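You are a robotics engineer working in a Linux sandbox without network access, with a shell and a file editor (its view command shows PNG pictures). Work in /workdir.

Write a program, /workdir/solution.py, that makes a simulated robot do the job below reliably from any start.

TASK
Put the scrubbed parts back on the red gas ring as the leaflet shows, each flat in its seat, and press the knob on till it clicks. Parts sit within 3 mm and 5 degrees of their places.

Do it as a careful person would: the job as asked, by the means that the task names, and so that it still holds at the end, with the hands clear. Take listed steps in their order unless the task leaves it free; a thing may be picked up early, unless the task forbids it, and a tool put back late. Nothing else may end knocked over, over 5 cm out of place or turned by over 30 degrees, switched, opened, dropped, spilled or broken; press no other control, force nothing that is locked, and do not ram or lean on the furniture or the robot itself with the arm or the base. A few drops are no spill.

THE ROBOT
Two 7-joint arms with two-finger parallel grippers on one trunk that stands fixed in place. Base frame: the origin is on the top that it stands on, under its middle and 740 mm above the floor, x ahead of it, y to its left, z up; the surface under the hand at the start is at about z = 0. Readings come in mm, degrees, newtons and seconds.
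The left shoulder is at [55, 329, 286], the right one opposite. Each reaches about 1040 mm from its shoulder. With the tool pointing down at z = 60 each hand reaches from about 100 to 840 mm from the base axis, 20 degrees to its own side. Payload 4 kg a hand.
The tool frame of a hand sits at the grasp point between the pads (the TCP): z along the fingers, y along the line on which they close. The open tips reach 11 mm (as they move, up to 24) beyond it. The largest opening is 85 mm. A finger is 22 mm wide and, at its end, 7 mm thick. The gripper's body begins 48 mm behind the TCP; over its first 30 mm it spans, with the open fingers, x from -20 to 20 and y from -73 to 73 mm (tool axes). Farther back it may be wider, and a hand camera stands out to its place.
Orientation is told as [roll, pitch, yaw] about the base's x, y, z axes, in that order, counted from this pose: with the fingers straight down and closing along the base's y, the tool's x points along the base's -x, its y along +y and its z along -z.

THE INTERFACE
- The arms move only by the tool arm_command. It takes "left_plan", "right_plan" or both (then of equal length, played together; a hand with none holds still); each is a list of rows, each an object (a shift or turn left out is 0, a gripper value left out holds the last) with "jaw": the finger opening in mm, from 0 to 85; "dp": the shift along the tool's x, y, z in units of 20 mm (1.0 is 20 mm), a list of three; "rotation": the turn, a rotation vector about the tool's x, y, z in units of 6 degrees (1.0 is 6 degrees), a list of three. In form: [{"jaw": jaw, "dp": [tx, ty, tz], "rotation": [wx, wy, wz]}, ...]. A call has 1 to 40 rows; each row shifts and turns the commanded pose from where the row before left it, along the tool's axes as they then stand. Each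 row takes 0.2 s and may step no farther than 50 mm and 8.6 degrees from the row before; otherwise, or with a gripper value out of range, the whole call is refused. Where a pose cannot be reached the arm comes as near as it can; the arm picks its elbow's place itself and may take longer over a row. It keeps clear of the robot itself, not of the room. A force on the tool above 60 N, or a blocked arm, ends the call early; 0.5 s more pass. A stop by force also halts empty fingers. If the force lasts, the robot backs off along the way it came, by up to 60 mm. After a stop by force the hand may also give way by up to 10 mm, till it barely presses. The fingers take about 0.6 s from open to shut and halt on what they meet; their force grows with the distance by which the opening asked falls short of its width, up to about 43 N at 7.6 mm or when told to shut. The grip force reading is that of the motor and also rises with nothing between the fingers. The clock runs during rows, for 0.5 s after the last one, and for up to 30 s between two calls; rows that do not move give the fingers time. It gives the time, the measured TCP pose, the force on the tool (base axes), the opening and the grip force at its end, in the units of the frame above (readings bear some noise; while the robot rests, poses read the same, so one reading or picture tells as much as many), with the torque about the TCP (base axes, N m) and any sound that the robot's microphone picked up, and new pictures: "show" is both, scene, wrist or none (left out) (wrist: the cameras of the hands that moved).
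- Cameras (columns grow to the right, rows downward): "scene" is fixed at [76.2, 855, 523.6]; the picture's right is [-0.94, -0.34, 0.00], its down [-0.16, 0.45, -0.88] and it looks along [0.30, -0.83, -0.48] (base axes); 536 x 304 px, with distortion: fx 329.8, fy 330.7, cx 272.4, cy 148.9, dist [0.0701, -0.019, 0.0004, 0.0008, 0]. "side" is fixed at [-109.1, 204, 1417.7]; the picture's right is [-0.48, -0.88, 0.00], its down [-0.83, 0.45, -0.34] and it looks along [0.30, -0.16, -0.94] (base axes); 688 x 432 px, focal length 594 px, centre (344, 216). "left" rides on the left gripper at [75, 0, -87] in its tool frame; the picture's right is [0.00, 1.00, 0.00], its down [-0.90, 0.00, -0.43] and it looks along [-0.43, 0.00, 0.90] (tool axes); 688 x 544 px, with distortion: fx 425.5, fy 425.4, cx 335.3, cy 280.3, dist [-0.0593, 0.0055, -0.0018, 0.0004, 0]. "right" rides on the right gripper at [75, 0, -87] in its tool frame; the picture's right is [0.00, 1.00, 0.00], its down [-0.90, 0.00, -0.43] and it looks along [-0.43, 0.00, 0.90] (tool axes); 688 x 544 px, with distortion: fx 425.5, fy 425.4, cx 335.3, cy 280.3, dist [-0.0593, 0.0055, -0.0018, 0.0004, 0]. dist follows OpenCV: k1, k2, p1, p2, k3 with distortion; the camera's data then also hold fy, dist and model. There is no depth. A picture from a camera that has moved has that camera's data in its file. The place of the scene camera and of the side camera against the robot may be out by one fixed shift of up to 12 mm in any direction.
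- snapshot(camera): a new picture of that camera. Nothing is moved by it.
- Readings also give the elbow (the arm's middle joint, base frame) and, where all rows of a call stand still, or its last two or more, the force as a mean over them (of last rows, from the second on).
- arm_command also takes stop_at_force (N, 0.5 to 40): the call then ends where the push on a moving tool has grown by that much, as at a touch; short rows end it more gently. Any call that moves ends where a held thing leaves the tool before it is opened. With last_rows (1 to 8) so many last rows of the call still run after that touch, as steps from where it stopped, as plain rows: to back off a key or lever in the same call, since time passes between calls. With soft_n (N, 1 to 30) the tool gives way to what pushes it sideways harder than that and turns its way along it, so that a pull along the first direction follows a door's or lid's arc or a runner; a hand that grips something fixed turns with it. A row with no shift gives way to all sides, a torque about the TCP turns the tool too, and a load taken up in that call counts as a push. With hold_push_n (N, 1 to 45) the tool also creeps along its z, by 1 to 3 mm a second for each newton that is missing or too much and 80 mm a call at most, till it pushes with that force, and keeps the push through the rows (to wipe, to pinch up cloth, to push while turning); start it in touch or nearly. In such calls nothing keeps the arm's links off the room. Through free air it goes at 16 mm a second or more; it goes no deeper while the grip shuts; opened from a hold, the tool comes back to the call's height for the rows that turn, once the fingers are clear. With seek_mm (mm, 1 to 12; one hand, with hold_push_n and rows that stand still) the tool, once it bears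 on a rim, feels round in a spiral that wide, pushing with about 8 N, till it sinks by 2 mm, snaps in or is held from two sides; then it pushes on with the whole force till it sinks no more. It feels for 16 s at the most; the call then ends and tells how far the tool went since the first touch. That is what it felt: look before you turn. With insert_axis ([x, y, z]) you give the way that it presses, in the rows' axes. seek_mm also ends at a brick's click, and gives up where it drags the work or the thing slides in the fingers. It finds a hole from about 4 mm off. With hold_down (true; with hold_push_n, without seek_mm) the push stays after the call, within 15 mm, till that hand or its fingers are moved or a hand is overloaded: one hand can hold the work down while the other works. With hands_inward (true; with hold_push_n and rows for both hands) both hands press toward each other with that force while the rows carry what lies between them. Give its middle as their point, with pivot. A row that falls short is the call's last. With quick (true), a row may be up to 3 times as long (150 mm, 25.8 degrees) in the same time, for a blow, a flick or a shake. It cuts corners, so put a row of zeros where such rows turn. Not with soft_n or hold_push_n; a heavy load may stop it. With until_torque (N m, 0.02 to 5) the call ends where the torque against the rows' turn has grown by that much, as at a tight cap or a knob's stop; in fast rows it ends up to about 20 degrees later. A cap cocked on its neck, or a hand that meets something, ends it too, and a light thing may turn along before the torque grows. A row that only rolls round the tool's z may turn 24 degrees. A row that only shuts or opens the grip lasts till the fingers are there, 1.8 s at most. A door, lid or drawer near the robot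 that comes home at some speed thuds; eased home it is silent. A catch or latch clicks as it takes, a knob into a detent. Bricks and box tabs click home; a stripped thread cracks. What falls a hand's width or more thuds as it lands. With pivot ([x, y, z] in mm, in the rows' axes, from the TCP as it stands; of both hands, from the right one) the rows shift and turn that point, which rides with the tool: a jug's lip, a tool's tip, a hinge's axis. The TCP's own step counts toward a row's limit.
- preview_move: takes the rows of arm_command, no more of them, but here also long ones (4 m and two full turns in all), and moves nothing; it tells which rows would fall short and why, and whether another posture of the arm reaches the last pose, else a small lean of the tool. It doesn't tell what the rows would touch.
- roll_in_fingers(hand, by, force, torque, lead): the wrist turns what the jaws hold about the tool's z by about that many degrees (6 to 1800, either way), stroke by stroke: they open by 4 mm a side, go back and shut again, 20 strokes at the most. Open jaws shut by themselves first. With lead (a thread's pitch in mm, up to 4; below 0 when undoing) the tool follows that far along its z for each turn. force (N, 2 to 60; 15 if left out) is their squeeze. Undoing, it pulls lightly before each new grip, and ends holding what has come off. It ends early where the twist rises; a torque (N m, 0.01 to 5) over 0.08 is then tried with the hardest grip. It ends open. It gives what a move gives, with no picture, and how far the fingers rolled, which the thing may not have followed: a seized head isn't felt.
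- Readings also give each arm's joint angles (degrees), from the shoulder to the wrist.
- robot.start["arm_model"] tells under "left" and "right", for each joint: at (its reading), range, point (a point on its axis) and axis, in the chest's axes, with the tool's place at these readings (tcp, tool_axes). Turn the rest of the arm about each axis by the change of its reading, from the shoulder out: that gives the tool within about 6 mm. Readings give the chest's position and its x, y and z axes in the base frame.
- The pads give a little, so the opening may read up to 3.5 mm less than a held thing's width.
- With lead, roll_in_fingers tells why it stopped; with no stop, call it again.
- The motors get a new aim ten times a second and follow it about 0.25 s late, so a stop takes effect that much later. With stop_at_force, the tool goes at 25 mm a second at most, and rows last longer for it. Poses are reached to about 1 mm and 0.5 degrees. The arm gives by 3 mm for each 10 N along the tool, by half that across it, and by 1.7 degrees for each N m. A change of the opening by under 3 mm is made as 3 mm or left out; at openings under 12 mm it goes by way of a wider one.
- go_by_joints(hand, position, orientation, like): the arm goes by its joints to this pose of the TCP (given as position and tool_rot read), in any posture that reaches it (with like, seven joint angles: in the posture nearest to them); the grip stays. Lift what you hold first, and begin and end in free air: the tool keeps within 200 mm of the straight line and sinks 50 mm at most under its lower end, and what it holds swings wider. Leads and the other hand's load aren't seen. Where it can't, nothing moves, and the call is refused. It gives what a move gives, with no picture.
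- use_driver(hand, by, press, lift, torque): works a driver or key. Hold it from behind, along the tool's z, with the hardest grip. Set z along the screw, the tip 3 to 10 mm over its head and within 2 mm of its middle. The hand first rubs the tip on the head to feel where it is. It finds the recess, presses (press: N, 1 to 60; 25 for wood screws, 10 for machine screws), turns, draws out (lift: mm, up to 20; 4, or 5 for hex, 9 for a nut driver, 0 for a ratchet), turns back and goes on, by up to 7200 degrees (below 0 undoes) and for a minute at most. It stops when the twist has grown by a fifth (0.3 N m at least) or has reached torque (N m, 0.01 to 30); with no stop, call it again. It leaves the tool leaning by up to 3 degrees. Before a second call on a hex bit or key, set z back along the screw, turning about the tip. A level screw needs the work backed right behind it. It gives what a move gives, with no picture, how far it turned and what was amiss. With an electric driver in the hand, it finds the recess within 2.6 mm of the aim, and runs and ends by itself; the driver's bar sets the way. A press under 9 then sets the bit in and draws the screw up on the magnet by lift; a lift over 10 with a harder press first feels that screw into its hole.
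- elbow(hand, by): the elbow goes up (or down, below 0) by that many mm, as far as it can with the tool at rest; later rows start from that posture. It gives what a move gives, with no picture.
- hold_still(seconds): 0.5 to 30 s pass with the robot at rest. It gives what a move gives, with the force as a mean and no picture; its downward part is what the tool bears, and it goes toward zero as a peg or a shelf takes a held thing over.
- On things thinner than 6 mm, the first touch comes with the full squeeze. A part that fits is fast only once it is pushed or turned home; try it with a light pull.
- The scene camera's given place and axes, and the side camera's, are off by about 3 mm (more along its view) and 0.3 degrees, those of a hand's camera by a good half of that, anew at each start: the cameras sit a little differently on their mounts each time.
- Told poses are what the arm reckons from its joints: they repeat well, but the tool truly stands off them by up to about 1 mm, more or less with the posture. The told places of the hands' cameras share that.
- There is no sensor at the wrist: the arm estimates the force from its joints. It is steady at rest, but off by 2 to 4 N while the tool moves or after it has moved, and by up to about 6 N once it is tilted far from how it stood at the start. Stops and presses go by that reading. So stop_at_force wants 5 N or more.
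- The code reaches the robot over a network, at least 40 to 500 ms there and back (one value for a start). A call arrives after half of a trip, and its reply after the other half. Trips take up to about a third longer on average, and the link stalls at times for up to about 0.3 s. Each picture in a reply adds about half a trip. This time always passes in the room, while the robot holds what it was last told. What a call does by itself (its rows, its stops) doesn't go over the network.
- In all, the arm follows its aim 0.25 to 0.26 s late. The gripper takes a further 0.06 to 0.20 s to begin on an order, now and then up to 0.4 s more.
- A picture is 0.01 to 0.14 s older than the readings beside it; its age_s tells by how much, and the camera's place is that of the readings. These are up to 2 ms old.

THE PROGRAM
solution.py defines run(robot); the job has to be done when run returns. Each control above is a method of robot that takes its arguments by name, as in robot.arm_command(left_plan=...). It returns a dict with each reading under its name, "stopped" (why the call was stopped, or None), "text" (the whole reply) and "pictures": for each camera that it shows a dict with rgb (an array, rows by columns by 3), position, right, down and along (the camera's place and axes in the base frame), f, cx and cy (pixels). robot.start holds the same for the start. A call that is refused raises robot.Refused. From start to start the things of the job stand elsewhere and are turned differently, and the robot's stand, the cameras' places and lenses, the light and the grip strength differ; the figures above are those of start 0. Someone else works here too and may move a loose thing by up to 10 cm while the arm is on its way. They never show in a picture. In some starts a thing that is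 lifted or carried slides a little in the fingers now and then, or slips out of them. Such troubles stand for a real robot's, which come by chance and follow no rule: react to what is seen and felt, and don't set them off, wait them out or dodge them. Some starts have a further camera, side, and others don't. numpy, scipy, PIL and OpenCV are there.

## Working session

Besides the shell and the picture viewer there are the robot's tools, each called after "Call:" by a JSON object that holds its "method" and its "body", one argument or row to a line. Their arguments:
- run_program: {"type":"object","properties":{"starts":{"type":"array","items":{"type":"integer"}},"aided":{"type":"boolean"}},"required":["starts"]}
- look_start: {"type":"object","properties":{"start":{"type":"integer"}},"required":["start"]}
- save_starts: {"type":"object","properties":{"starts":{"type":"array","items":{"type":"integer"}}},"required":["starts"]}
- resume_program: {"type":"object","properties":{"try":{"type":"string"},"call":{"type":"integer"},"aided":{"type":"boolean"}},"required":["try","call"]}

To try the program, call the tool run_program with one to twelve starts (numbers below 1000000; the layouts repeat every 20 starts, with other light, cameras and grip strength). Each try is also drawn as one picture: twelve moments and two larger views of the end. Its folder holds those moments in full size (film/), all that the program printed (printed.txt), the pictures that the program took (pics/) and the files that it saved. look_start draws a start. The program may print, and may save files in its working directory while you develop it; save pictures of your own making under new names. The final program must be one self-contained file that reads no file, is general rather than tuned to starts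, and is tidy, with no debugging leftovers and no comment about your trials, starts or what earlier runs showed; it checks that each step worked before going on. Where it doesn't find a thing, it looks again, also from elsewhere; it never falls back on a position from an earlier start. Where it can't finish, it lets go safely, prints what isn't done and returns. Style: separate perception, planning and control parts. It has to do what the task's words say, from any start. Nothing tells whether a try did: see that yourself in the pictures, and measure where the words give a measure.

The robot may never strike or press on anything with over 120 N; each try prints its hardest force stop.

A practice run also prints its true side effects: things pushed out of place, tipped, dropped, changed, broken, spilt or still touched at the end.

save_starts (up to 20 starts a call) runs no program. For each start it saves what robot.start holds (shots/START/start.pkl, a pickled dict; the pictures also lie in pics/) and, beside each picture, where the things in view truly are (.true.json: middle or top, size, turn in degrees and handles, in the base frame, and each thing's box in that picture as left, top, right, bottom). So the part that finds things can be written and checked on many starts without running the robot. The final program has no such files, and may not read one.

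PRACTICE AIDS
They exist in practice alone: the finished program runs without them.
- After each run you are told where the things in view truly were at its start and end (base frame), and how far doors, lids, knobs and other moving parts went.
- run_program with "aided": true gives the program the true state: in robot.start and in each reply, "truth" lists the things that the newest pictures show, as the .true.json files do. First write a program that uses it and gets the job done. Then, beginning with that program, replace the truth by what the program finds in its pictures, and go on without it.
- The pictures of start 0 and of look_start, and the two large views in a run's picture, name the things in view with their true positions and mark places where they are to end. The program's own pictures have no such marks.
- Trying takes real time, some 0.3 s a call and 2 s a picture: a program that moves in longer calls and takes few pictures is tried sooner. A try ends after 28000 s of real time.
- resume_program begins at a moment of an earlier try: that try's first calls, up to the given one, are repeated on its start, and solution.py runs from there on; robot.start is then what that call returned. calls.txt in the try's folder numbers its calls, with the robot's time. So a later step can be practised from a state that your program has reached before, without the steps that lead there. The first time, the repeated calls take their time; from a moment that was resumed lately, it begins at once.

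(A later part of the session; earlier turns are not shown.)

```bash
cd /workdir/dev; cat p3_vision.py p4_scene.py
```

```text
# ----------------------------------------------------------------------------------------------
# Perception: fitting the edges of a shape to pictures
# ----------------------------------------------------------------------------------------------

SECTORS = 6  # classes of the directions of edges


class View:
    """One picture of a hand camera, with the hand as it stood."""

    def __init__(self, picture, tool, opening, mount):
        axes = np.column_stack([picture["right"], picture["down"], picture["along"]])
        self.told = pose(picture["position"], Rotation.from_matrix(axes).as_matrix())
        self.camera = self.told @ mount
        self.tool, self.gripper = tool, gripper_bars(opening)
        self.focal = float(picture["f"]), float(picture.get("fy", picture["f"]))
        self.centre = float(picture["cx"]), float(picture["cy"])
        self.lens = [float(term) for term in picture.get("dist", np.zeros(5))]
        self.rgb = cv2.GaussianBlur(picture["rgb"].astype(np.float32), (0, 0), 0.7)
        mix = np.array([(0.33, 0.34, 0.33), (0.35, 0, -0.35), (-0.2, 0.4, -0.2)], np.float32)
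        self.channels = self.rgb @ mix.T
        slopes = np.linalg.norm(np.diff(self.channels[:320], axis=1), axis=2)
        self.faint = 0.9 * np.median(slopes) + 0.004 * np.median(self.channels[:320, :, 0])
        self.blank = np.zeros(self.rgb.shape[:2], np.uint8)
        self._grain = {}

    def without(self, bodies):
        """The same view with those edges blanked out that these things account for."""
        view = copy(self)
        view.blank, view._grain = self.blank.copy(), {}
        for body in bodies:
            points, tangents, _ = self.edges_of(*body, [other for other in bodies if other is not body])
            if len(points):
                borne = self.edges_across(self.project(points), self.normals(points, tangents), 2)[1].max(axis=1) > 0.3
                strokes = np.stack([self.project(points + step * tangents) for step in (-3, 3)], axis=1)
                cv2.polylines(view.blank, list(np.rint(strokes[borne]).astype(np.int32)), False, 1, thickness=4)
        return view

    def project(self, points):
        return self.pixels_of(*np.moveaxis(apply(inverse(self.camera), points), -1, 0))

    def pixels_of(self, right, down, depth):
        """Where points given in the camera's axes appear."""
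        x, y = (np.clip(offset / np.maximum(depth, 1), -2, 2) for offset in (right, down))
        (k1, k2, p1, p2, k3), (fx, fy), (cx, cy) = self.lens, self.focal, self.centre
        r2 = x * x + y * y
        gain = 1 + r2 * (k1 + r2 * (k2 + r2 * k3)) + 2 * (p1 * y + p2 * x)
        return np.stack([(x * gain + p2 * r2) * fx + cx, (y * gain + p1 * r2) * fy + cy], axis=-1)

    def shows(self, points, others=()):
        """Which points are in the picture and hidden neither by the fingers nor by other things."""
        pixels, eye = self.project(points), self.camera[:3, 3]
        seen = ((pixels > 5) & (pixels < np.array(self.rgb.shape[1::-1]) - 6)).all(axis=1)
        seen[seen] = self.blank[tuple(np.rint(pixels[seen]).astype(int).T[::-1])] == 0
        lifted = points + 1.5 * unit(eye - points)
        to_tool = inverse(self.tool)
        for bar in self.gripper:
            for dx, dy in ((-1, -1), (1, 1), (-1, 1), (1, -1)):
                seen &= ~bar.blocks(apply(to_tool, eye), apply(to_tool, points) + (dx, dy, 0))
        for shape, place in others:
            seen &= ~shape.blocks(apply(inverse(place), eye), apply(inverse(place), lifted))
        return seen

    def edges_of(self, shape, place, others=()):
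        """Visible edge points of a shape: place, direction and weight of each."""
        weights = shape.edge_weights(apply(inverse(place), self.camera[:3, 3]))
        index = np.flatnonzero(weights)
        index = index[self.shows(apply(place, shape.points[index]), others)]
        return apply(place, shape.points[index]), shape.tangents[index] @ place[:3, :3].T, weights[index]

    def tint(self, shape, place, others):
        """How yellow and how bright a shape looks, against the picture at large; None if it is out of sight."""
        eye = apply(inverse(place), self.camera[:3, 3])
        points = apply(place, shape.skin[~shape.blocks(eye, shape.skin + 0.5 * unit(eye - shape.skin))])
        points = points[self.shows(points, others)]
        if len(points) < 10:
            return None
        colour = np.median(sample(self.rgb, self.project(points)[None])[0], axis=0)
        red, _, blue = (colour + 1) / (np.median(self.rgb[:320:4, ::4], axis=(0, 1)) + 1)
        return (red - blue) / (red + blue), colour.mean() / np.percentile(self.channels[::4, ::4, 0], 90)

    def normals(self, points, tangents):
        along = unit(self.project(points + 0.1 * tangents) - self.project(points))
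        return np.stack([-along[..., 1], along[..., 0]], axis=-1)

    def edges_across(self, pixels, normals, span):
        """Along each normal: the offsets at which the picture has edges, and how clear they are."""
        steps = np.arange(-span - 2, span + 3)
        tangents = np.stack([normals[:, 1], -normals[:, 0]], axis=1)
        line = pixels[:, None] + steps[:, None] * normals[:, None]
        colour = np.mean([sample(self.channels, line + k * tangents[:, None]) for k in (-1.5, 0, 1.5)], axis=0)
        slope = np.linalg.norm(colour[:, 2:] - colour[:, :-2], axis=2) / 2
        before, here, after = slope[:, :-2], slope[:, 1:-1], slope[:, 2:]
        peak = (here > before) & (here >= after)
        offsets = steps[2:-2] + peak * 0.5 * (before - after) / np.minimum(before - 2 * here + after, -1e-6)
        return offsets, peak * here ** 2 / (here ** 2 + (2 * self.faint) ** 2)

    def grain(self, blur):
        """Edge direction at each pixel, as a vector at twice its angle that is 1 long on clear edges."""
        if blur not in self._grain:
            smooth = cv2.GaussianBlur(self.channels, (0, 0), 1.0)
            gy, gx = np.gradient(smooth, axis=(0, 1))
            xx, yy, xy = (gx * gx).sum(2), (gy * gy).sum(2), (gx * gy).sum(2)
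            field = np.dstack([xx - yy, 2 * xy]) / (xx + yy + np.float32(2.5 * self.faint) ** 2)[..., None]
            self._grain[blur] = cv2.GaussianBlur(field * (1 - self.blank[..., None]), (0, 0), blur)
        return self._grain[blur]


def sample(image, pixels):
    return cv2.remap(image, pixels.astype(np.float32), None, cv2.INTER_LINEAR)


def sector_of(normals):
    return (np.arctan2(normals[:, 1], normals[:, 0]) / np.pi * SECTORS // 1).astype(int) % SECTORS


@dataclass
class Fit:
    place: np.ndarray
    score: float          # share of the visible edges that the pictures bear out
    proof: float          # the same, but each picture and each direction of edge counts alike
    merit: float          # how much of the pictures it explains, less what it leaves unproved
    information: np.ndarray


def moved(place, step):
    """A pose shifted by step[:3] and turned about its own origin by step[3:], in the base's axes."""
    return pose(place[:3, 3] + step[:3], turn(step[3:]) @ place[:3, :3])


def step_between(start, end):
    spin = Rotation.from_matrix(end[:3, :3] @ start[:3, :3].T).as_rotvec(degrees=True)
    return np.concatenate([end[:3, 3] - start[:3, 3], spin])


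class EdgeMatch:
    """Picture edges near the edges of a posed shape, and how these move with the pose."""

    def __init__(self, bodies, pivot, views, others, span):
        rows = []
        for number, view in enumerate(views):
            for body in bodies:
                points, tangents, weights = view.edges_of(*body, [*others, *(b for b in bodies if b is not body)])
                if len(points) == 0:
                    continue
                pixels, normals = view.project(points), view.normals(points, tangents)
                pull = np.stack([((view.project(points + 0.1 * axis) - pixels) * normals).sum(1) * 10
                                 for axis in np.eye(3)], axis=1)
                slopes = np.hstack([pull, np.radians(np.cross(points - pivot, pull))])
                rows.append((slopes, weights, number * SECTORS + sector_of(normals), *view.edges_across(pixels, normals, span)))
        rows = rows or [(np.zeros((1, 6)), np.zeros(1), np.zeros(1, int), np.zeros((1, 1)), np.zeros((1, 1)))]
        self.slopes, self.weights, self.groups, self.offsets, self.clarity = map(np.concatenate, zip(*rows))
        self.span = span

    def nearest(self, step, width):
        """For each edge point after the step: the way to the best picture edge, and its worth."""
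        gaps = self.offsets - (self.slopes @ step)[:, None]
        worth = self.clarity * np.exp(-0.5 * (gaps / width) ** 2)
        best = np.arange(len(gaps)), worth.argmax(axis=1)
        return gaps[best], worth[best]

    def best_step(self, spread, prior_step, prior, width):
        """Random search, drawing in on its best steps."""
        grid = np.arange(-self.span, self.span + 0.25, 0.5)
        keep = slice(None, None, 1 + len(self.weights) // 400)
        table = np.stack([(self.clarity[keep] * np.exp(-0.5 * ((self.offsets[keep] - g) / width) ** 2)).max(axis=1)
                          for g in grid], axis=1)
        weights = self.weights[keep] * keep.step
        rng, rows = np.random.default_rng(0), np.arange(len(table))
        steps = np.vstack([np.zeros(6), rng.normal(size=(2500, 6)) * spread])
        for shrink in (0.4, 0.25, 0.15, 0.08, 0):
            cells = np.clip(np.rint((steps @ self.slopes[keep].T + self.span) * 2), 0, len(grid) - 1).astype(int)
            gain = table[rows, cells] @ weights - 0.5 * (((steps - prior_step) / prior) ** 2).sum(axis=1)
            best = steps[np.argsort(-gain)[:25]]
            steps = np.vstack([best, np.repeat(best, 30, axis=0) + rng.normal(size=(750, 6)) * spread * shrink])
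        return best[0]

    def settle(self, step, prior_step, prior, widths):
        """Robust least squares from the given step on."""
        for width in widths:
            gaps, worth = self.nearest(step, width)
            weighted = self.slopes.T * (worth * self.weights)
            information = weighted @ self.slopes
            step = step + np.linalg.solve(information + np.diag(prior ** -2), weighted @ gaps + (prior_step - step) / prior ** 2)
        return step, information


def fit_shape(shape, guess, spread, views, others=(), riders=()):
    """The pose near guess that suits the views best.

    spread: how far off the guess may be (shift, then turn, in the base's axes).
    others: (shape, pose) of things that may hide it. riders: (shape, pose on it) of things that move with it.
    """
    spread = np.maximum(np.array(spread, float), 1e-3)
    scale = max(view.focal[0] / np.linalg.norm(view.camera[:3, 3] - guess[:3, 3]) for view in views)
    wander = np.hypot(spread[:3].max(), np.radians(spread[3:].max()) * np.abs(shape.points).max())
    place = guess
    for share in (1.0, 0.35, 0.0):
        bodies = [(shape, place), *((rider, place @ on) for rider, on in riders)]
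        match = EdgeMatch(bodies, place[:3, 3], views, others, int(np.clip(2.2 * share * wander * scale, 4, 36)))
        home, step = step_between(place, guess), np.zeros(6)
        if share:
            step = match.best_step(spread * share, home, spread, max(1.0, 0.12 * share * wander * scale))
        step, information = match.settle(step, home, spread, (1.5, 1.2, 1.0, 0.8, 0.8, 0.8))
        place = moved(place, step)
    borne, seen = (np.bincount(match.groups, weights, len(views) * SECTORS)
                   for weights in (match.nearest(step, 0.9)[1] * match.weights, match.weights))
    return Fit(place, borne.sum() / max(seen.sum(), 20.0), np.mean((borne + 0.4) / (seen + 2)),
               borne.sum() - 0.35 * seen.sum(), information)


def votes_for(shape, view, attitude, spots, blur):
    """How well the picture's edges suit a posed shape when it is shifted to each of some close spots."""
    layout, spots = spots.shape[:-1], spots.reshape(-1, 3)
    middle = spots.mean(axis=0)
    chosen = np.flatnonzero(shape.edge_weights(apply(inverse(attitude), view.camera[:3, 3] - middle)) > 0.35)
    chosen = chosen[np.linspace(0, len(chosen) - 1, 70).astype(int)]
    points = apply(attitude, shape.points[chosen])
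    normals = view.normals(points + middle, shape.tangents[chosen] @ attitude[:3, :3].T)
    (nx, ny), sectors = normals.T, sector_of(normals)
    weights = 1 / (np.bincount(sectors)[sectors] + 4.0)
    origins, arms = apply(inverse(view.camera), spots).T, (points @ view.camera[:3, :3]).T
    field = sample(view.grain(blur), view.pixels_of(*(np.float32(origins[:, :, None]) + np.float32(arms[:, None]))))
    return ((field[..., 0] * (nx * nx - ny * ny) + field[..., 1] * 2 * nx * ny) @ weights / weights.sum()).reshape(layout)


def scan(shape, views, centre, reach, attitudes, heights=(0.0,), count=4, pitch=4.0, blur=1.5):
    """The likeliest poses of a shape within reach of centre: one of the attitudes, raised by one of the heights.

    Heights that are close share one count of votes, which is carried along the lines of sight.
    """
    ticks, heights = np.arange(-reach, reach + pitch / 2, pitch), np.array(heights)
    spots = np.dstack([*np.meshgrid(centre[0] + ticks, centre[1] + ticks), np.zeros((len(ticks),) * 2)])
    strips = np.array_split(np.arange(len(ticks)), max(1, round(reach / 50)))
    layers = np.array_split(np.arange(len(heights)), 1 + np.ptp(heights) // 20)
    votes = np.zeros((len(attitudes), len(heights), len(ticks), len(ticks)), np.float32)
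    for view, (index, attitude), layer in product(views, enumerate(attitudes), layers):
        level, eye = heights[layer].mean(), view.camera[:3, 3]
        tally = np.block([[votes_for(shape, view, shifted(attitude, UP * level), spots[np.ix_(rows, columns)], blur)
                           for columns in strips] for rows in strips])
        drop = eye[2] - apply(attitude, shape.points.mean(axis=0))[2]
        for i in layer:
            seen_at = eye[:2] + (spots[..., :2] - eye[:2]) * (drop - level) / (drop - heights[i])
            votes[index, i] += sample(tally, (seen_at - spots[0, 0, :2]) / pitch)
    best, which = votes.max(axis=0), votes.argmax(axis=0)
    peaks = sorted(zip(*np.nonzero(best == maximum_filter(best, size=5))), key=lambda cell: -best[cell])
    return [shifted(attitudes[which[cell]], spots[cell[1:]] + UP * heights[cell[0]]) for cell in peaks[:count]]


def calibrate(views, guess):
    """How a camera truly sits on its hand, from its views of the gas ring; and where that stands."""
    fits = [(view, fit_shape(GAS_RING, guess, (4, 4, 2.5, 0.4, 0.4, 1), [view])) for view in views]
    fits = [(view, fit) for view, fit in fits if fit.score > 0.4]
    slack = np.diag(np.array([0.5, 0.5, 0.5, 0.08, 0.08, 0.08]) ** 2)
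    scales = [np.linalg.cholesky(np.linalg.inv(np.linalg.inv(fit.information + 1e-3 * np.eye(6)) + slack)).T for _, fit in fits]
    prior = np.array([2, 2, 2, 0.25, 0.25, 0.25, 50, 50, 0.6, 0.1, 0.1, 20])

    def misfit(steps):
        mount, ring = moved(np.eye(4), steps[:6]), moved(guess, steps[6:])
        gaps = [scale @ step_between(view.camera @ inverse(view.told @ mount) @ ring, fit.place)
                for (view, fit), scale in zip(fits, scales)]
        return np.concatenate([*gaps, steps / prior])

    steps = least_squares(misfit, np.zeros(12), loss="soft_l1", f_scale=2).x
    return moved(np.eye(4), steps[:6]), moved(guess, steps[6:]), len(fits)


# ----------------------------------------------------------------------------------------------
# Perception: where everything is
# ----------------------------------------------------------------------------------------------

CLEAR, SURE, LIKELY = 0.65, 0.45, 0.3  # scores of fits
TILTS = ((0, 1), (12, 6), (25, 10), (38, 12), (52, 12), (70, 12), (90, 12))  # each with the directions to try


def nearby(bodies, place):
    return [body for body in bodies if gap_between(body[1], place) < 330]


def better(fit, rival):
    return rival if rival.merit > fit.merit + 2 else fit


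def judge_by_socket(fit, flipped, view):
    """The knob's outline is much the same either way up, but only its underside has a dark socket."""
    facing = unit(view.camera[:3, 3] - fit.place[:3, 3]) @ fit.place[:3, 2]
    if abs(facing) < 0.4:
        return fit
    from_below, from_above = (fit, flipped) if facing < 0 else (flipped, fit)
    circles = [apply(from_below.place, heading(np.arange(0, 360, 20)) * radius) for radius in (2, 9)]
    middle, around = sample(view.channels, view.project(np.array(circles)))[..., 0].mean(axis=1)
    return from_below if middle < 0.55 * around else from_above


def ways_to_lie(kind, tilt, directions):
    """Poses of a tilted part over the origin, with its lowest point at height 0."""
    spins = range(0, 90, 6 if kind is SUPPORT else 30) if kind.square else [0]
    turns = [turn(heading(direction) * tilt) @ turn(UP * spin)
             for direction, spin in product(np.arange(directions) * 360 / directions, spins)]
    return [pose(-UP * (kind.shape.skin @ axes[2]).min(), axes) for axes in turns]


def misfit(kind, on_ring):
    """How far a part is off its seat: sideways, in height anywhere on it, and in its turn."""
    rise = apply(on_ring, kind.shape.skin)[:, 2] - kind.shape.skin[:, 2] - kind.seat[2]
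    return np.array([np.linalg.norm(on_ring[:2, 3] - kind.seat[:2]), np.abs(rise).max(),
                     abs(wrap(yaw_of(on_ring), 90)) * kind.square])


class Scene:
    def __init__(self):
        self.ring = None
        self.trays = []
        self.stands = []
        self.loose = {}       # kind: pose in the base's axes
        self.seated = {}      # kind: pose in the gas ring's axes
        self.last_seen = {}   # kind: position, of parts that are neither
        self.clicked = False  # the knob has

    def missing(self):
        return [kind for kind in LEAFLET_ORDER if kind not in self.loose and kind not in self.seated]

    def place_of(self, kind):
        return self.ring @ self.seated[kind] if kind in self.seated else self.loose.get(kind)

    def is_on_ring(self, kind):
        place = self.place_of(kind)
        return place is not None and gap_between(place, self.ring) < 70 + kind.radius and place[2, 3] > PLATE - 20

    def forget(self, kind, place):
        self.loose.pop(kind, None)
        self.seated.pop(kind, None)
        self.last_seen[kind] = place[:3, 3]

    def play_of(self, kind):
        """How far a seated part sits off its exact place."""
        return self.seated[kind][:3, 3] - kind.seat if kind else np.zeros(3)

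    def bodies(self, without=None):
        return [(GAS_RING, self.ring), *((TRAY, tray) for tray in self.trays), *((BASE_STAND, stand) for stand in self.stands),
                *((kind.shape, self.place_of(kind)) for kind in (*self.seated, *self.loose) if kind is not without)]

    def obstacles(self, without, position, reach):
        points = np.concatenate([apply(place, shape.skin) for shape, place in self.bodies(without)])
        return points[np.linalg.norm(points[:, :2] - position[:2], axis=1) < reach]

    def floor_at(self, position):
        """The height of the gas ring's plate, a tray's floor or the table there."""
        x, y, _ = apply(inverse(self.ring), position)
        if -163 < x < 120 and abs(y) < 127:
            return PLATE
        in_tray = any((np.abs(apply(inverse(tray), position)[:2]) < TRAY_REACH).all() for tray in self.trays)
        return TRAY_FLOOR if in_tray else 0.0

    def find_ring(self, view, centre, yaws):
        guesses = scan(GAS_RING, [view], centre, 150, [upright(0, 0, 0, yaw) for yaw in yaws])
        riders = [(kind.shape, on_ring) for kind, on_ring in self.seated.items()]
        hiding = [(kind.shape, place) for kind, place in self.loose.items()]
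        fits = [fit_shape(GAS_RING, guess, (4, 4, 1.5, 0.2, 0.2, 3), [view], hiding, riders) for guess in guesses]
        best = max(fits, key=lambda fit: fit.score)
        if best.score > SURE:
            self.ring = upright(*best.place[:2, 3], 0, yaw_of(best.place))
        return best.score > SURE

    def see_ring(self, views, held=()):
        """The gas ring as these pictures have it."""
        return fit_shape(GAS_RING, self.ring, (1.5, 1.5, 0.8, 0.15, 0.15, 0.4), views, nearby([*held, *self.bodies()[1:]], self.ring))

    def find_tray(self, views, centre):
        attitudes = [upright(0, 0, 0, yaw_of(self.ring) + yaw) for yaw in range(-30, 31, 3)]
        fits = [fit_shape(TRAY, guess, (3, 3, 1, 0, 0, 2), views) for guess in scan(TRAY, views, centre, 100, attitudes)]
        best = max(fits, key=lambda fit: fit.score)
        if best.score > 0.35:
            self.trays = [tray for tray in self.trays if gap_between(tray, best.place) > 200] + [best.place]

    def fit_part(self, kind, guess, spread, views):
        """spread: how far off the guess may be sideways, in height, in tilt and, if that shows, in its turn."""
        sideways, height, tilt, spin = spread
        spin = spin if kind.square else tilt * sine(tilt_of(guess))
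        return fit_shape(kind.shape, guess, (sideways, sideways, height, tilt, tilt, spin), views,
                         nearby(self.bodies(without=kind), guess))

    def is_believable(self, kind, fit, views):
        """A fit shows this kind if it has its colour, rests on something and isn't a known part taken for it."""
        tints = [tint for view in views if (tint := view.tint(kind.shape, fit.place, nearby(self.bodies(kind), fit.place)))]
        yellow, bright = np.median(tints or [(0, 1)], axis=0)
        if (yellow > 0.3) != (kind.colour == "brass") or (kind.colour == "black" and bright > 0.75):
            return False
        skin, top = apply(fit.place, kind.shape.skin), apply(fit.place, UP * kind.height)
        lowest = skin[skin[:, 2].argmin()]
        height = lowest[2] - self.floor_at(lowest)
        if height < -4 or (height > 4 and cKDTree(skin).query(self.obstacles(kind, top, 400))[0].min(initial=99) > 7):
            return False
        for other in (*self.seated, *self.loose):
            place = self.place_of(other)
            alike = (other.colour == "brass") == (kind.colour == "brass") and 0.7 < other.radius / kind.radius < 1.4
            if other is not kind and alike and np.linalg.norm(apply(place, UP * other.height) - top) < 14:
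                if self.fit_part(other, place, (1, 0.5, 0.5, 1), views).score > fit.score:
                    return False
        return True

    def book(self, kind, place):
        """Note where a loose part is. A round one is taken to be turned as its tray is."""
        tray = min(self.trays, key=lambda tray: gap_between(tray, place), default=self.ring)
        self.loose[kind] = place if kind.square else place @ upright(0, 0, 0, yaw_of(tray) - yaw_of(place))
        if kind is BASE and not self.stands:
            self.stands.append(place)

    def find_upright(self, kinds, views, centre, reach):
        """Look for parts that stand upright near centre; the best fits have the first claim."""
        found = []
        for kind in kinds:
            yaws = range(-45, 45, 5 if kind is SUPPORT else 15) if kind.square else [0]
            attitudes = [upright(0, 0, self.floor_at(centre), yaw_of(self.ring) + yaw) for yaw in yaws]
            for guess in scan(kind.shape, views, centre, reach, attitudes, pitch=3.0 if kind.radius < 30 else 4.0):
                guess[2, 3] = self.floor_at(guess[:3, 3])
                found.append((kind, self.fit_part(kind, guess, (3, 0.7, 0.3, 3 if kind is SUPPORT else 8), views)))
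        booked = set()
        for kind, fit in sorted(found, key=lambda pair: -pair[1].score):
            apart = all(gap_between(place, fit.place) > 0.7 * (other.radius + kind.radius)
                        for other, place in self.loose.items() if other in booked or other not in kinds)
            if fit.score > SURE and kind not in booked and apart and self.is_believable(kind, fit, views):
                self.book(kind, fit.place)
                booked.add(kind)

    def find_fallen(self, kind, views, centre, reach):
        """Look for a part that may lie any way, and on other things."""
        heights = np.arange(0, self.obstacles(kind, centre, 1.3 * reach)[:, 2].max(initial=20), 4.0)
        best, rests = None, [view.without(self.bodies(kind)) for view in views]
        for tilt, directions in TILTS:
            for attitudes in (ways_to_lie(kind, either, directions) for either in {tilt, 180 - tilt}):
                for guess in scan(kind.shape, rests, centre, reach, attitudes, heights, blur=2.5):
                    fit = self.fit_part(kind, guess, (3, 3, 6, 10), rests)
                    if fit.proof > LIKELY:
                        fit = self.fit_part(kind, fit.place, (1.5, 1.5, 4, 4), rests)
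                    if fit.proof > SURE and fit.merit > (best.merit if best else 0) and self.is_believable(kind, fit, views):
                        best = fit
            if best and best.proof > CLEAR:
                break
        if best:
            self.book(kind, best.place)

    def see_part(self, kind, views):
        """Bring a loose part's pose up to date, and which way up it lies; False if it isn't there any more."""
        place = self.loose[kind]
        spread = (2.5, 0.7, 0.5, 1.5) if tilt_of(place) < 2 else (2.5, 1.2, 1.5, 1.5)
        fit = self.fit_part(kind, place, spread, views)
        if fit.score < CLEAR:
            fit = better(fit, self.fit_part(kind, place, (8, *spread[1:]), views))
        flipped = self.fit_part(kind, fit.place @ kind.flip, (2.5, 2, 1.5, 1.5), views)
        fit = judge_by_socket(fit, flipped, views[0]) if kind is KNOB else better(fit, flipped)
        if fit.score > SURE:
            self.loose[kind] = fit.place
        return fit.score > SURE

    def see_held(self, kind, grip, view, guess):
        """A part in the fingers; unless it is clearly where it should be, it may have slid or swung."""
        others, spin = nearby(self.bodies(kind), guess), 1.5 if kind.square else 0
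        fit = fit_shape(kind.shape, guess, (2, 2, 1, 2, 2, spin), [view], others)
        if fit.score > CLEAR:
            return fit
        pads = view.tool @ pose((0, 0, 10))
        starts = [pads @ pose((0, 0, slide), swing) @ inverse(pads) @ guess for slide, swing in product((0, 5, 10), grip.swings)]
        for _ in range(2):
            fits = sorted((fit_shape(kind.shape, start, (3, 3, 3, 4, 4, spin), [view], others) for start in starts),
                          key=lambda fit: -fit.score)
            starts = [fit.place for fit in fits[:5]]
        return fits[0] if fits[0].score > max(fit.score + 0.02, SURE) else fit

    def check_part(self, kind, guess, views):
        """Measure a part against the gas ring, and book it as seated, loose or missing."""
        self.forget(kind, guess)
        fit = self.fit_part(kind, guess, (2, 1.5, min(3, 100 / kind.radius), 2), views)
        if fit.score > SURE:
            self.loose[kind] = fit.place
        if fit.score < LIKELY or gap_between(fit.place, self.ring @ pose(kind.seat)) > 10:
            return
        ring = self.see_ring(views)
        on_ring = inverse(ring.place) @ fit.place
        if ring.score > LIKELY and (misfit(kind, on_ring) < (2.5, 2.5, 3.5)).all() and (self.clicked or kind is not KNOB):
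            self.loose.pop(kind, None)
            self.seated[kind] = upright(*on_ring[:2, 3], kind.seat[2], yaw_of(on_ring))

    def check_seats(self, views):
        """Measure the parts that are at their seats, unless a seated part lies on them and vouches for them."""
        for kind in LEAFLET_ORDER[::-1]:
            place = self.place_of(kind)
            at_seat = place is not None and (misfit(kind, inverse(self.ring) @ place) < 5).all()
            if at_seat and not (kind in self.seated and any(other.host is kind for other in self.seated)):
                self.check_part(kind, place, views)
```

```bash
cd /workdir/dev; cat p5_plan.py p6_hand.py
```

```text
# ----------------------------------------------------------------------------------------------
# Planning: how to hold a part so that the hand fits in at both ends of its way
# ----------------------------------------------------------------------------------------------

ROOM = 5.0        # the clearance that the hand should keep
AWKWARD = 12.0    # the cost at which a goal is given up
OVERTURNED = 115  # a part that is tilted farther is taken from its underside
STEEPEST = 47     # the most that the tool is slanted to level a part


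@dataclass
class Transfer:
    kind: Kind
    hand: "Hand"
    grip: Grip
    take: np.ndarray         # the tool's pose on the part as the fingers shut
    hold: np.ndarray         # the part's pose in the tool's axes once they have squared it up
    opening: float           # of the fingers before they shut
    goal: np.ndarray = None  # where the part is to go, in the gas ring's axes
    in_doubt: bool = False   # the last picture didn't bear the hold out

    @property
    def part(self):
        return self.hand.tool @ self.hold

    @property
    def depth(self):
        """How far the fingers reach down the part."""
        return self.kind.height - self.grip.floor

    @property
    def by_underside(self):
        return tilt_of(self.take) < 90

    def hang(self, tool):
        """How far the part reaches below a tool that is turned like this one."""
        return -(apply(self.hold, self.kind.shape.skin) @ tool[2, :3]).min()

    def tool_for(self, place):
        """The tool's pose that holds the part there, or as level as the arm can."""
        tool = place @ inverse(self.hold)
        excess = max(0, 180 - tilt_of(tool) - STEEPEST)
        return pose(tool[:3, 3], turn(unit(np.cross(UP, tool[:3, 2])) * excess) @ tool[:3, :3])

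    def tool_over(self, ring, offset):
        return self.tool_for(ring @ shifted(self.goal, offset))


def viewpoint(target, distance, pitch, yaw):
    """The tool's pose from which its camera sees target clear of the fingers."""
    axes = tool_axes(0, pitch, yaw)
    camera = pose(axes=axes) @ CAMERA_IN_TOOL
    return pose(np.array(target) - distance * unit(camera[:3, :3] @ (0, -0.15, 1)) - camera[:3, 3], axes)


def tool_yaw(tool):
    return np.degrees(np.arctan2(-tool[0, 1], tool[1, 1]))


def strain(hand, tool):
    """0 where the arm is at ease, more near its limits, infinite beyond them."""
    wrist = tool[:3, 3] - WRIST_TO_TCP * tool[:3, 2] - hand.shoulder
    span, bearing = np.linalg.norm(wrist), np.degrees(np.arctan2(wrist[1], wrist[0]))
    twist = hand.side * (tool_yaw(tool) - bearing) % 360
    slant = 180 - tilt_of(tool)
    if not (256 < span < 700 and 15 < twist < 250 and slant < 55 and -80 < hand.side * bearing < 100):
        return np.inf
    upper_arm, forearm = (np.degrees(np.arcsin(wrist[2] / span) + sign * np.arccos((own ** 2 + span ** 2 - other ** 2) / (2 * own * span)))
                          for sign, own, other in ((1, UPPER_ARM, FOREARM), (-1, FOREARM, UPPER_ARM)))
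    if (heading(bearing) * sine(90 - forearm) + UP * sine(forearm)) @ tool[:3, 2] < -0.3:
        return np.inf
    return (max(0, 275 - span) / 20 + max(0, span - 620) / 40 + max(0, 35 - twist) / 20 + max(0, twist - 150) / 50
            + max(0, slant - 20) / 8 + max(0, upper_arm - 84) / 4)


def viewpoints_round(hand, target, distance):
    """Three poses from which a hand sees the target with its arm at ease, along lines of sight that are well apart."""
    tools = [viewpoint(target, distance, pitch, hand.side * yaw) for yaw in range(0, 181, 15) for pitch in (-10, 5, 20)]
    costs = [strain(hand, tool) for tool in tools]
    easy = [tool for tool, cost in zip(tools, costs) if cost <= max(0.5, sorted(costs)[5])]
    eyes = [(tool @ CAMERA_IN_TOOL)[:3, 3] for tool in easy]
    trio = max(combinations(range(len(easy)), 3),
               key=lambda trio: np.prod([np.linalg.norm(eyes[i] - eyes[j]) for i, j in combinations(trio, 2)]))
    return [easy[i] for i in trio]


def clearance(tool, opening, obstacles, floor):
    """The least gap between the hand and what stands beside it on its way in; above the fingers it needs more."""
    bars = gripper_bars(opening) + HOUSINGS
    margins = [ROOM if bar.high[2] < 0 else 0 for bar in bars]
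    lowest = min(apply(tool, list(product(*zip(bar.low, bar.high))))[:, 2].min() - margin for bar, margin in zip(bars, margins))
    if lowest < floor - 1:
        return -np.inf
    obstacles = obstacles[obstacles[:, 2] > lowest - 0.4]
    swept = np.concatenate([obstacles + way * step for way in (-UP, tool[:3, 2]) for step in (0, 15, 30, 50)])
    local = apply(inverse(tool), swept[swept[:, 2] > lowest - 15])
    return min(np.linalg.norm(np.maximum(np.maximum(bar.low - local, local - bar.high), 0), axis=1).min(initial=50.0) - margin
               for bar, margin in zip(bars, margins))


def tool_on(grip, spot, pitch, roll):
    """The tool's pose on a part. A steep grip by the middle is moved towards the pads' lower corners."""
    axes = tool_axes(roll, pitch, 0)
    slide = 0 if any(spot) else np.clip(abs(pitch) - 15, 0, 18) / 3
    rise = (PAD_HALF_WIDTH - slide) * sine(abs(pitch)) + (grip.width / 2 + ROOM + 7.5) * sine(abs(roll))
    tips = np.array([*spot, grip.floor + rise]) + axes[:, 0] * slide * np.sign(pitch)
    return pose(tips - axes[:, 2] * fingertip(grip.width), axes)


def grips_on(grip, sound):
    """Ways to take a part: a cost, the tool's pose on it, and that pose once the fingers have squared it up.

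    A sound grip serves to seat the part; the others only to stand it up.
    """
    pitches = range(-grip.lean, grip.lean + 1, 5) if sound else range(-45, 46, 15)
    spins = [upright(0, 0, 0, yaw) for yaw in np.arange(0, 360, grip.step if sound else max(grip.step, 15))]
    for pitch, spot in product(pitches, grip.spots):
        outward = -np.sign(spot[1])
        for roll in {0, 3 * outward, 6 * outward} if sound else range(-20, 21, 10):
            cost = abs(pitch) / (6 if pitch > 0 else 4) + max(0, abs(pitch) - grip.lean) / 3 + abs(roll) / 3
            take, squared = tool_on(grip, spot, pitch, roll), tool_on(grip, spot, pitch, 0)
            yield from ((cost, spin @ take, spin @ squared) for spin in spins)


def seats_for(kind, yaw):
    """The ways round that a part may sit, each with a cost for turning it out of line with the gas ring."""
    spins = QUARTERS if kind.square else range(0, 360, 30)
    return [(min(abs(wrap(spin)), 60) / 12, upright(*kind.seat, 90 * round(yaw / 90) + spin)) for spin in spins]


def free_places(plan, scene):
    """Places in the trays where a held part can be stood, each with a cost for want of room and for being hard to reach."""
    kind, hand, places = plan.kind, plan.hand, []
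    face = kind.flip if plan.by_underside else np.eye(4)
    for tray in scene.trays:
        spots = apply(tray, list(product(range(-140, 141, 10), range(-100, 101, 10), [TRAY_FLOOR])))
        room = cKDTree(scene.obstacles(kind, tray[:3, 3], 300)[:, :2]).query(spots[:, :2])[0] - kind.radius
        reach = [strain(hand, pose(spot + (0.7 * kind.radius, 0, 30), tool_axes(0, 0, 90 * hand.side))) for spot in spots]
        costs = np.maximum(0, 25 - room) / 3 + np.maximum(0, 5 - room) + 3 * np.minimum(reach, 4)
        places += [(costs[i], inverse(scene.ring) @ upright(*spots[i], spin) @ face)
                   for i in np.argsort(costs)[:30:3] for spin in range(0, 360, 45)]
    return places


def best_goal(plan, scene, goals, limit=np.inf):
    """The cheapest of these goals for a part held as in the plan, and its cost; None if all cost more than limit."""
    options, best = [], None
    for cost, goal in goals:
        place = scene.ring @ goal
        tool = plan.tool_for(place)
        cost += 3 * np.linalg.norm(turn_between(tool @ plan.hold, place))
        options.append((cost + strain(plan.hand, tool) + max(0, tool[0, 3] - place[0, 3]) / 80, goal, tool))
    for cost, goal, tool in sorted(options, key=lambda option: option[0]):
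        if cost >= limit:
            break
        gap = clearance(tool, plan.grip.width + 5, scene.obstacles(plan.kind, tool[:3, 3], 150), -np.inf)
        cost += 2 * max(0, 2.5 - gap)
        if cost < limit:
            best, limit = goal, cost
    return best, limit


def safe_height(plan, scene, end):
    """The tool's height that takes a held part clear of all on its way to end, even if it swings."""
    kind, ends = plan.kind, (plan.hand.tool, end)
    stops = np.linspace(*((tool @ plan.hold)[:3, 3] for tool in ends), 6)
    top = max(scene.obstacles(kind, stop, kind.radius + 60)[:, 2].max(initial=0) for stop in stops)
    if plan.in_doubt:
        return top + 20 + np.linalg.norm(apply(plan.hold, kind.shape.skin), axis=1).max()
    return top + 20 + max(plan.hang(tool @ pose(axes=swing)) for tool, swing in product(ends, plan.grip.swings))


def plan_pick(kind, scene, hands, failures, to_seat):
    """The cheapest way to take a part, and if asked on to its seat; None if there is none.

    failures: (hand, tool pose) of grips that didn't work out.
    """
    place, grip, face = scene.place_of(kind), kind.grip, np.eye(4)
    if tilt_of(place) > OVERTURNED:
        if to_seat:
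            return None
        grip, face = kind.under or replace(grip, floor=1.0), kind.flip
    options = []
    for lean, take, squared in grips_on(grip, to_seat):
        tool = place @ face @ take
        for hand in hands:
            cost = lean + strain(hand, tool) + max(0, tool[0, 3] - 480) / 30
            if cost < np.inf and hand.side * (place[1, 3] - scene.ring[1, 3]) > -140:
                cost += sum(8 for other, failed in failures if other is hand and np.abs(failed - tool)[:3, :3].max() < 0.5
                            and gap_between(failed, tool) < 30)
                options.append((cost, hand, face @ take, face @ squared))
    own = kind.shape.skin[apply(face, kind.shape.skin)[:, 2] > grip.floor - 0.4]
    around = np.vstack([scene.obstacles(kind, place[:3, 3], kind.radius + 120), apply(place, own)])
    floor = min(scene.floor_at(place[:3, 3]), apply(place, kind.shape.skin)[:, 2].min())
    seats = seats_for(kind, yaw_of(place) - yaw_of(scene.ring))
    best, least = None, 25.0 if to_seat else np.inf
    for base_cost, hand, take, squared in sorted(options, key=lambda option: option[0]):
        if base_cost >= least:
            break
        for margin in (ROOM + 0.5, 3.0):
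            plan = Transfer(kind, hand, grip, take, inverse(squared), grip.width + 2 * margin)
            gap = clearance(place @ take, plan.opening, around, floor)
            cost = base_cost + 2 * max(0, ROOM - gap) if gap > 1.5 else np.inf
            if to_seat and cost < least:
                plan.goal, more = best_goal(plan, scene, seats, min(least - cost, AWKWARD - 2))
                cost = np.inf if plan.goal is None else cost + more
            if cost < least:
                best, least = plan, cost
    return best


def plan_handover(plan, taker):
    """For a part that is held by its underside: the tool poses of both hands, and the other hand's plan.

    The hands face each other over the gas ring, with their fingers crossed at right angles.
    """
    kind, side = plan.kind, plan.hand.side
    axis = np.array([0.0, -side, 0.0])
    giver_axes = np.column_stack([(-1, 0, 0), np.cross(axis, (-1, 0, 0)), axis]) @ plan.hold[:3, :3]
    lean = np.cross(giver_axes[:, 2], axis)
    place = pose((400, 0, 260), turn(unit(lean) * np.degrees(np.arcsin(np.linalg.norm(lean)))) @ giver_axes)
    takes = [take for cost, take, _ in grips_on(kind.grip, True) if cost == 0]
    take = max(takes, key=lambda take: (place @ take)[2, 0] - (place @ take)[0, 3] / 1e4)
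    return place @ inverse(plan.hold), place @ take, Transfer(kind, taker, kind.grip, take, inverse(take), kind.grip.width + 13)


# ----------------------------------------------------------------------------------------------
# Control: one arm with its gripper and camera
# ----------------------------------------------------------------------------------------------

TRAVEL_HEIGHT = 210.0
TOUCH = 7.0


class Setback(Exception):
    """A step didn't work out and needs another go."""


def rows_between(start, goal, stride):
    spin, shift = turn_between(start, goal), goal[:3, 3] - start[:3, 3]
    count = max(1, int(np.ceil(max(np.linalg.norm(shift) / stride, np.linalg.norm(spin) / min(8, stride / 2)))))
    return [{"dp": (shift / count @ start[:3, :3] @ turn(spin * i / count) / 20).tolist(),
             "rotation": (spin / count / 6).tolist()} for i in range(count)]


def at_height(tool, height):
    return shifted(tool, UP * (height - tool[2, 3]))


def raised(tool, height):
    """At least this high, as far as the shelf on the wall leaves room for the wrist."""
    ceiling = 250 + max(0, 420 - backed(tool, WRIST_TO_TCP)[0, 3])
    return at_height(tool, max(tool[2, 3], min(height, ceiling)))


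def backed(tool, distance):
    return shifted(tool, -distance * tool[:3, 2])


class Hand:
    def __init__(self, robot, name):
        self.robot, self.name = robot, name
        self.side = 1 if name == "left" else -1
        self.shoulder = np.array(robot.start["chest position"]) + robot.start["arm_model"][name]["point"][1]
        self.mount = np.eye(4)
        self.reply = robot.start
        self.heard = ""
        self.cramped = False  # it has fallen short of a goal

    def reading(self, what):
        return self.reply[f"{self.name}_{what}"]

    @property
    def tool(self):
        return pose(self.reading("position"), tool_axes(*self.reading("tool_rot")))

    @property
    def opening(self):
        return self.reading("opening")

    @property
    def is_wound(self):
        """The arm has drifted towards a posture in which its joints meet their stops."""
        first, second, third = self.reading("joint angles")[:3]
        return self.cramped or second < 0 or max(abs(first), abs(third)) > 75

    def is_at(self, goal, slack):
        return np.linalg.norm(self.tool[:3, 3] - goal[:3, 3]) < slack and np.linalg.norm(turn_between(self.tool, goal)) < slack

    def move(self, *goals, stride=40.0, jaw=None, rest=0, **options):
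        """Straight from goal to goal, at stride mm a row; False unless it got there. The jaw is set after the first leg."""
        legs = [rows_between(start, goal, stride) for start, goal in zip((self.tool, *goals), goals)]
        rows = [row for leg in legs for row in leg] + [{"dp": [0, 0, 0]} for _ in range(rest)]
        if jaw is not None:
            rows[len(legs[0]) if len(legs) > 1 else 0]["jaw"] = float(jaw)
        for first in range(0, len(rows), 40):
            self.reply = self.robot.arm_command(**{f"{self.name}_plan": rows[first:first + 40]}, **options)
            self.heard += str(self.reply.get("heard") or "")
            if self.reply["stopped"]:
                return False
        arrived = not goals or self.is_at(goals[-1], 7)
        self.cramped |= not arrived
        return arrived

    def go(self, *goals, **options):
        """A move that nothing should stop."""
        if not self.move(*goals, **options):
            raise Setback(self.reply["stopped"] or f"the {self.name} arm fell short")

    def feel(self, *goals, stride=4.0):
        """A slow move that ends at a touch."""
        if not self.move(*goals, stride=stride, stop_at_force=TOUCH) and not self.reply["stopped"]:
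            raise Setback(f"the {self.name} arm fell short")

    def set_jaw(self, opening):
        self.move(rest=3, jaw=opening)

    def look(self, *goals, **options):
        """Move, come to rest and take a picture."""
        self.go(*goals, rest=1, show="wrist", **options)
        return View(self.reply["pictures"][self.name], self.tool, self.opening, self.mount)

    def way_to(self, goal, height=TRAVEL_HEIGHT):
        """Up, across and down; a wide turn goes round the way that the wrist allows."""
        start, end = raised(self.tool, height), raised(goal, height)
        first, last = (wrap(self.side * tool_yaw(tool) - 90) + 90 for tool in (start, end))
        halfway = pose((start[:3, 3] + end[:3, 3]) / 2, tool_axes(0, 0, self.side * (first + last) / 2))
        return [start, *([halfway] if abs(last - first) > 150 else []), end, goal]

    def post(self, y, yaw=80):
        """A pose in free air on this hand's side."""
        return pose((350, self.side * y, 240), tool_axes(0, 0, self.side * yaw))

    def park(self):
        if not self.move(*self.way_to(self.post(500))):
            self.unwind()
            self.move(self.post(500))

    def unwind(self):
        """Take up the posture in which the arm can turn through all the work."""
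        position = self.post(380)[:3, 3]
        self.move(*self.way_to(pose(position, self.tool[:3, :3]), 260), stride=20)
        try:
            self.reply = self.robot.go_by_joints(hand=self.name, position=position.tolist(), orientation=[0, 0, 70 * self.side],
                                                 like=[-15, 12, -10, 115, 0, 55, 110])
        except self.robot.Refused as refusal:
            print(f"The {self.name} arm keeps its posture: {refusal}")
        self.cramped = False
```

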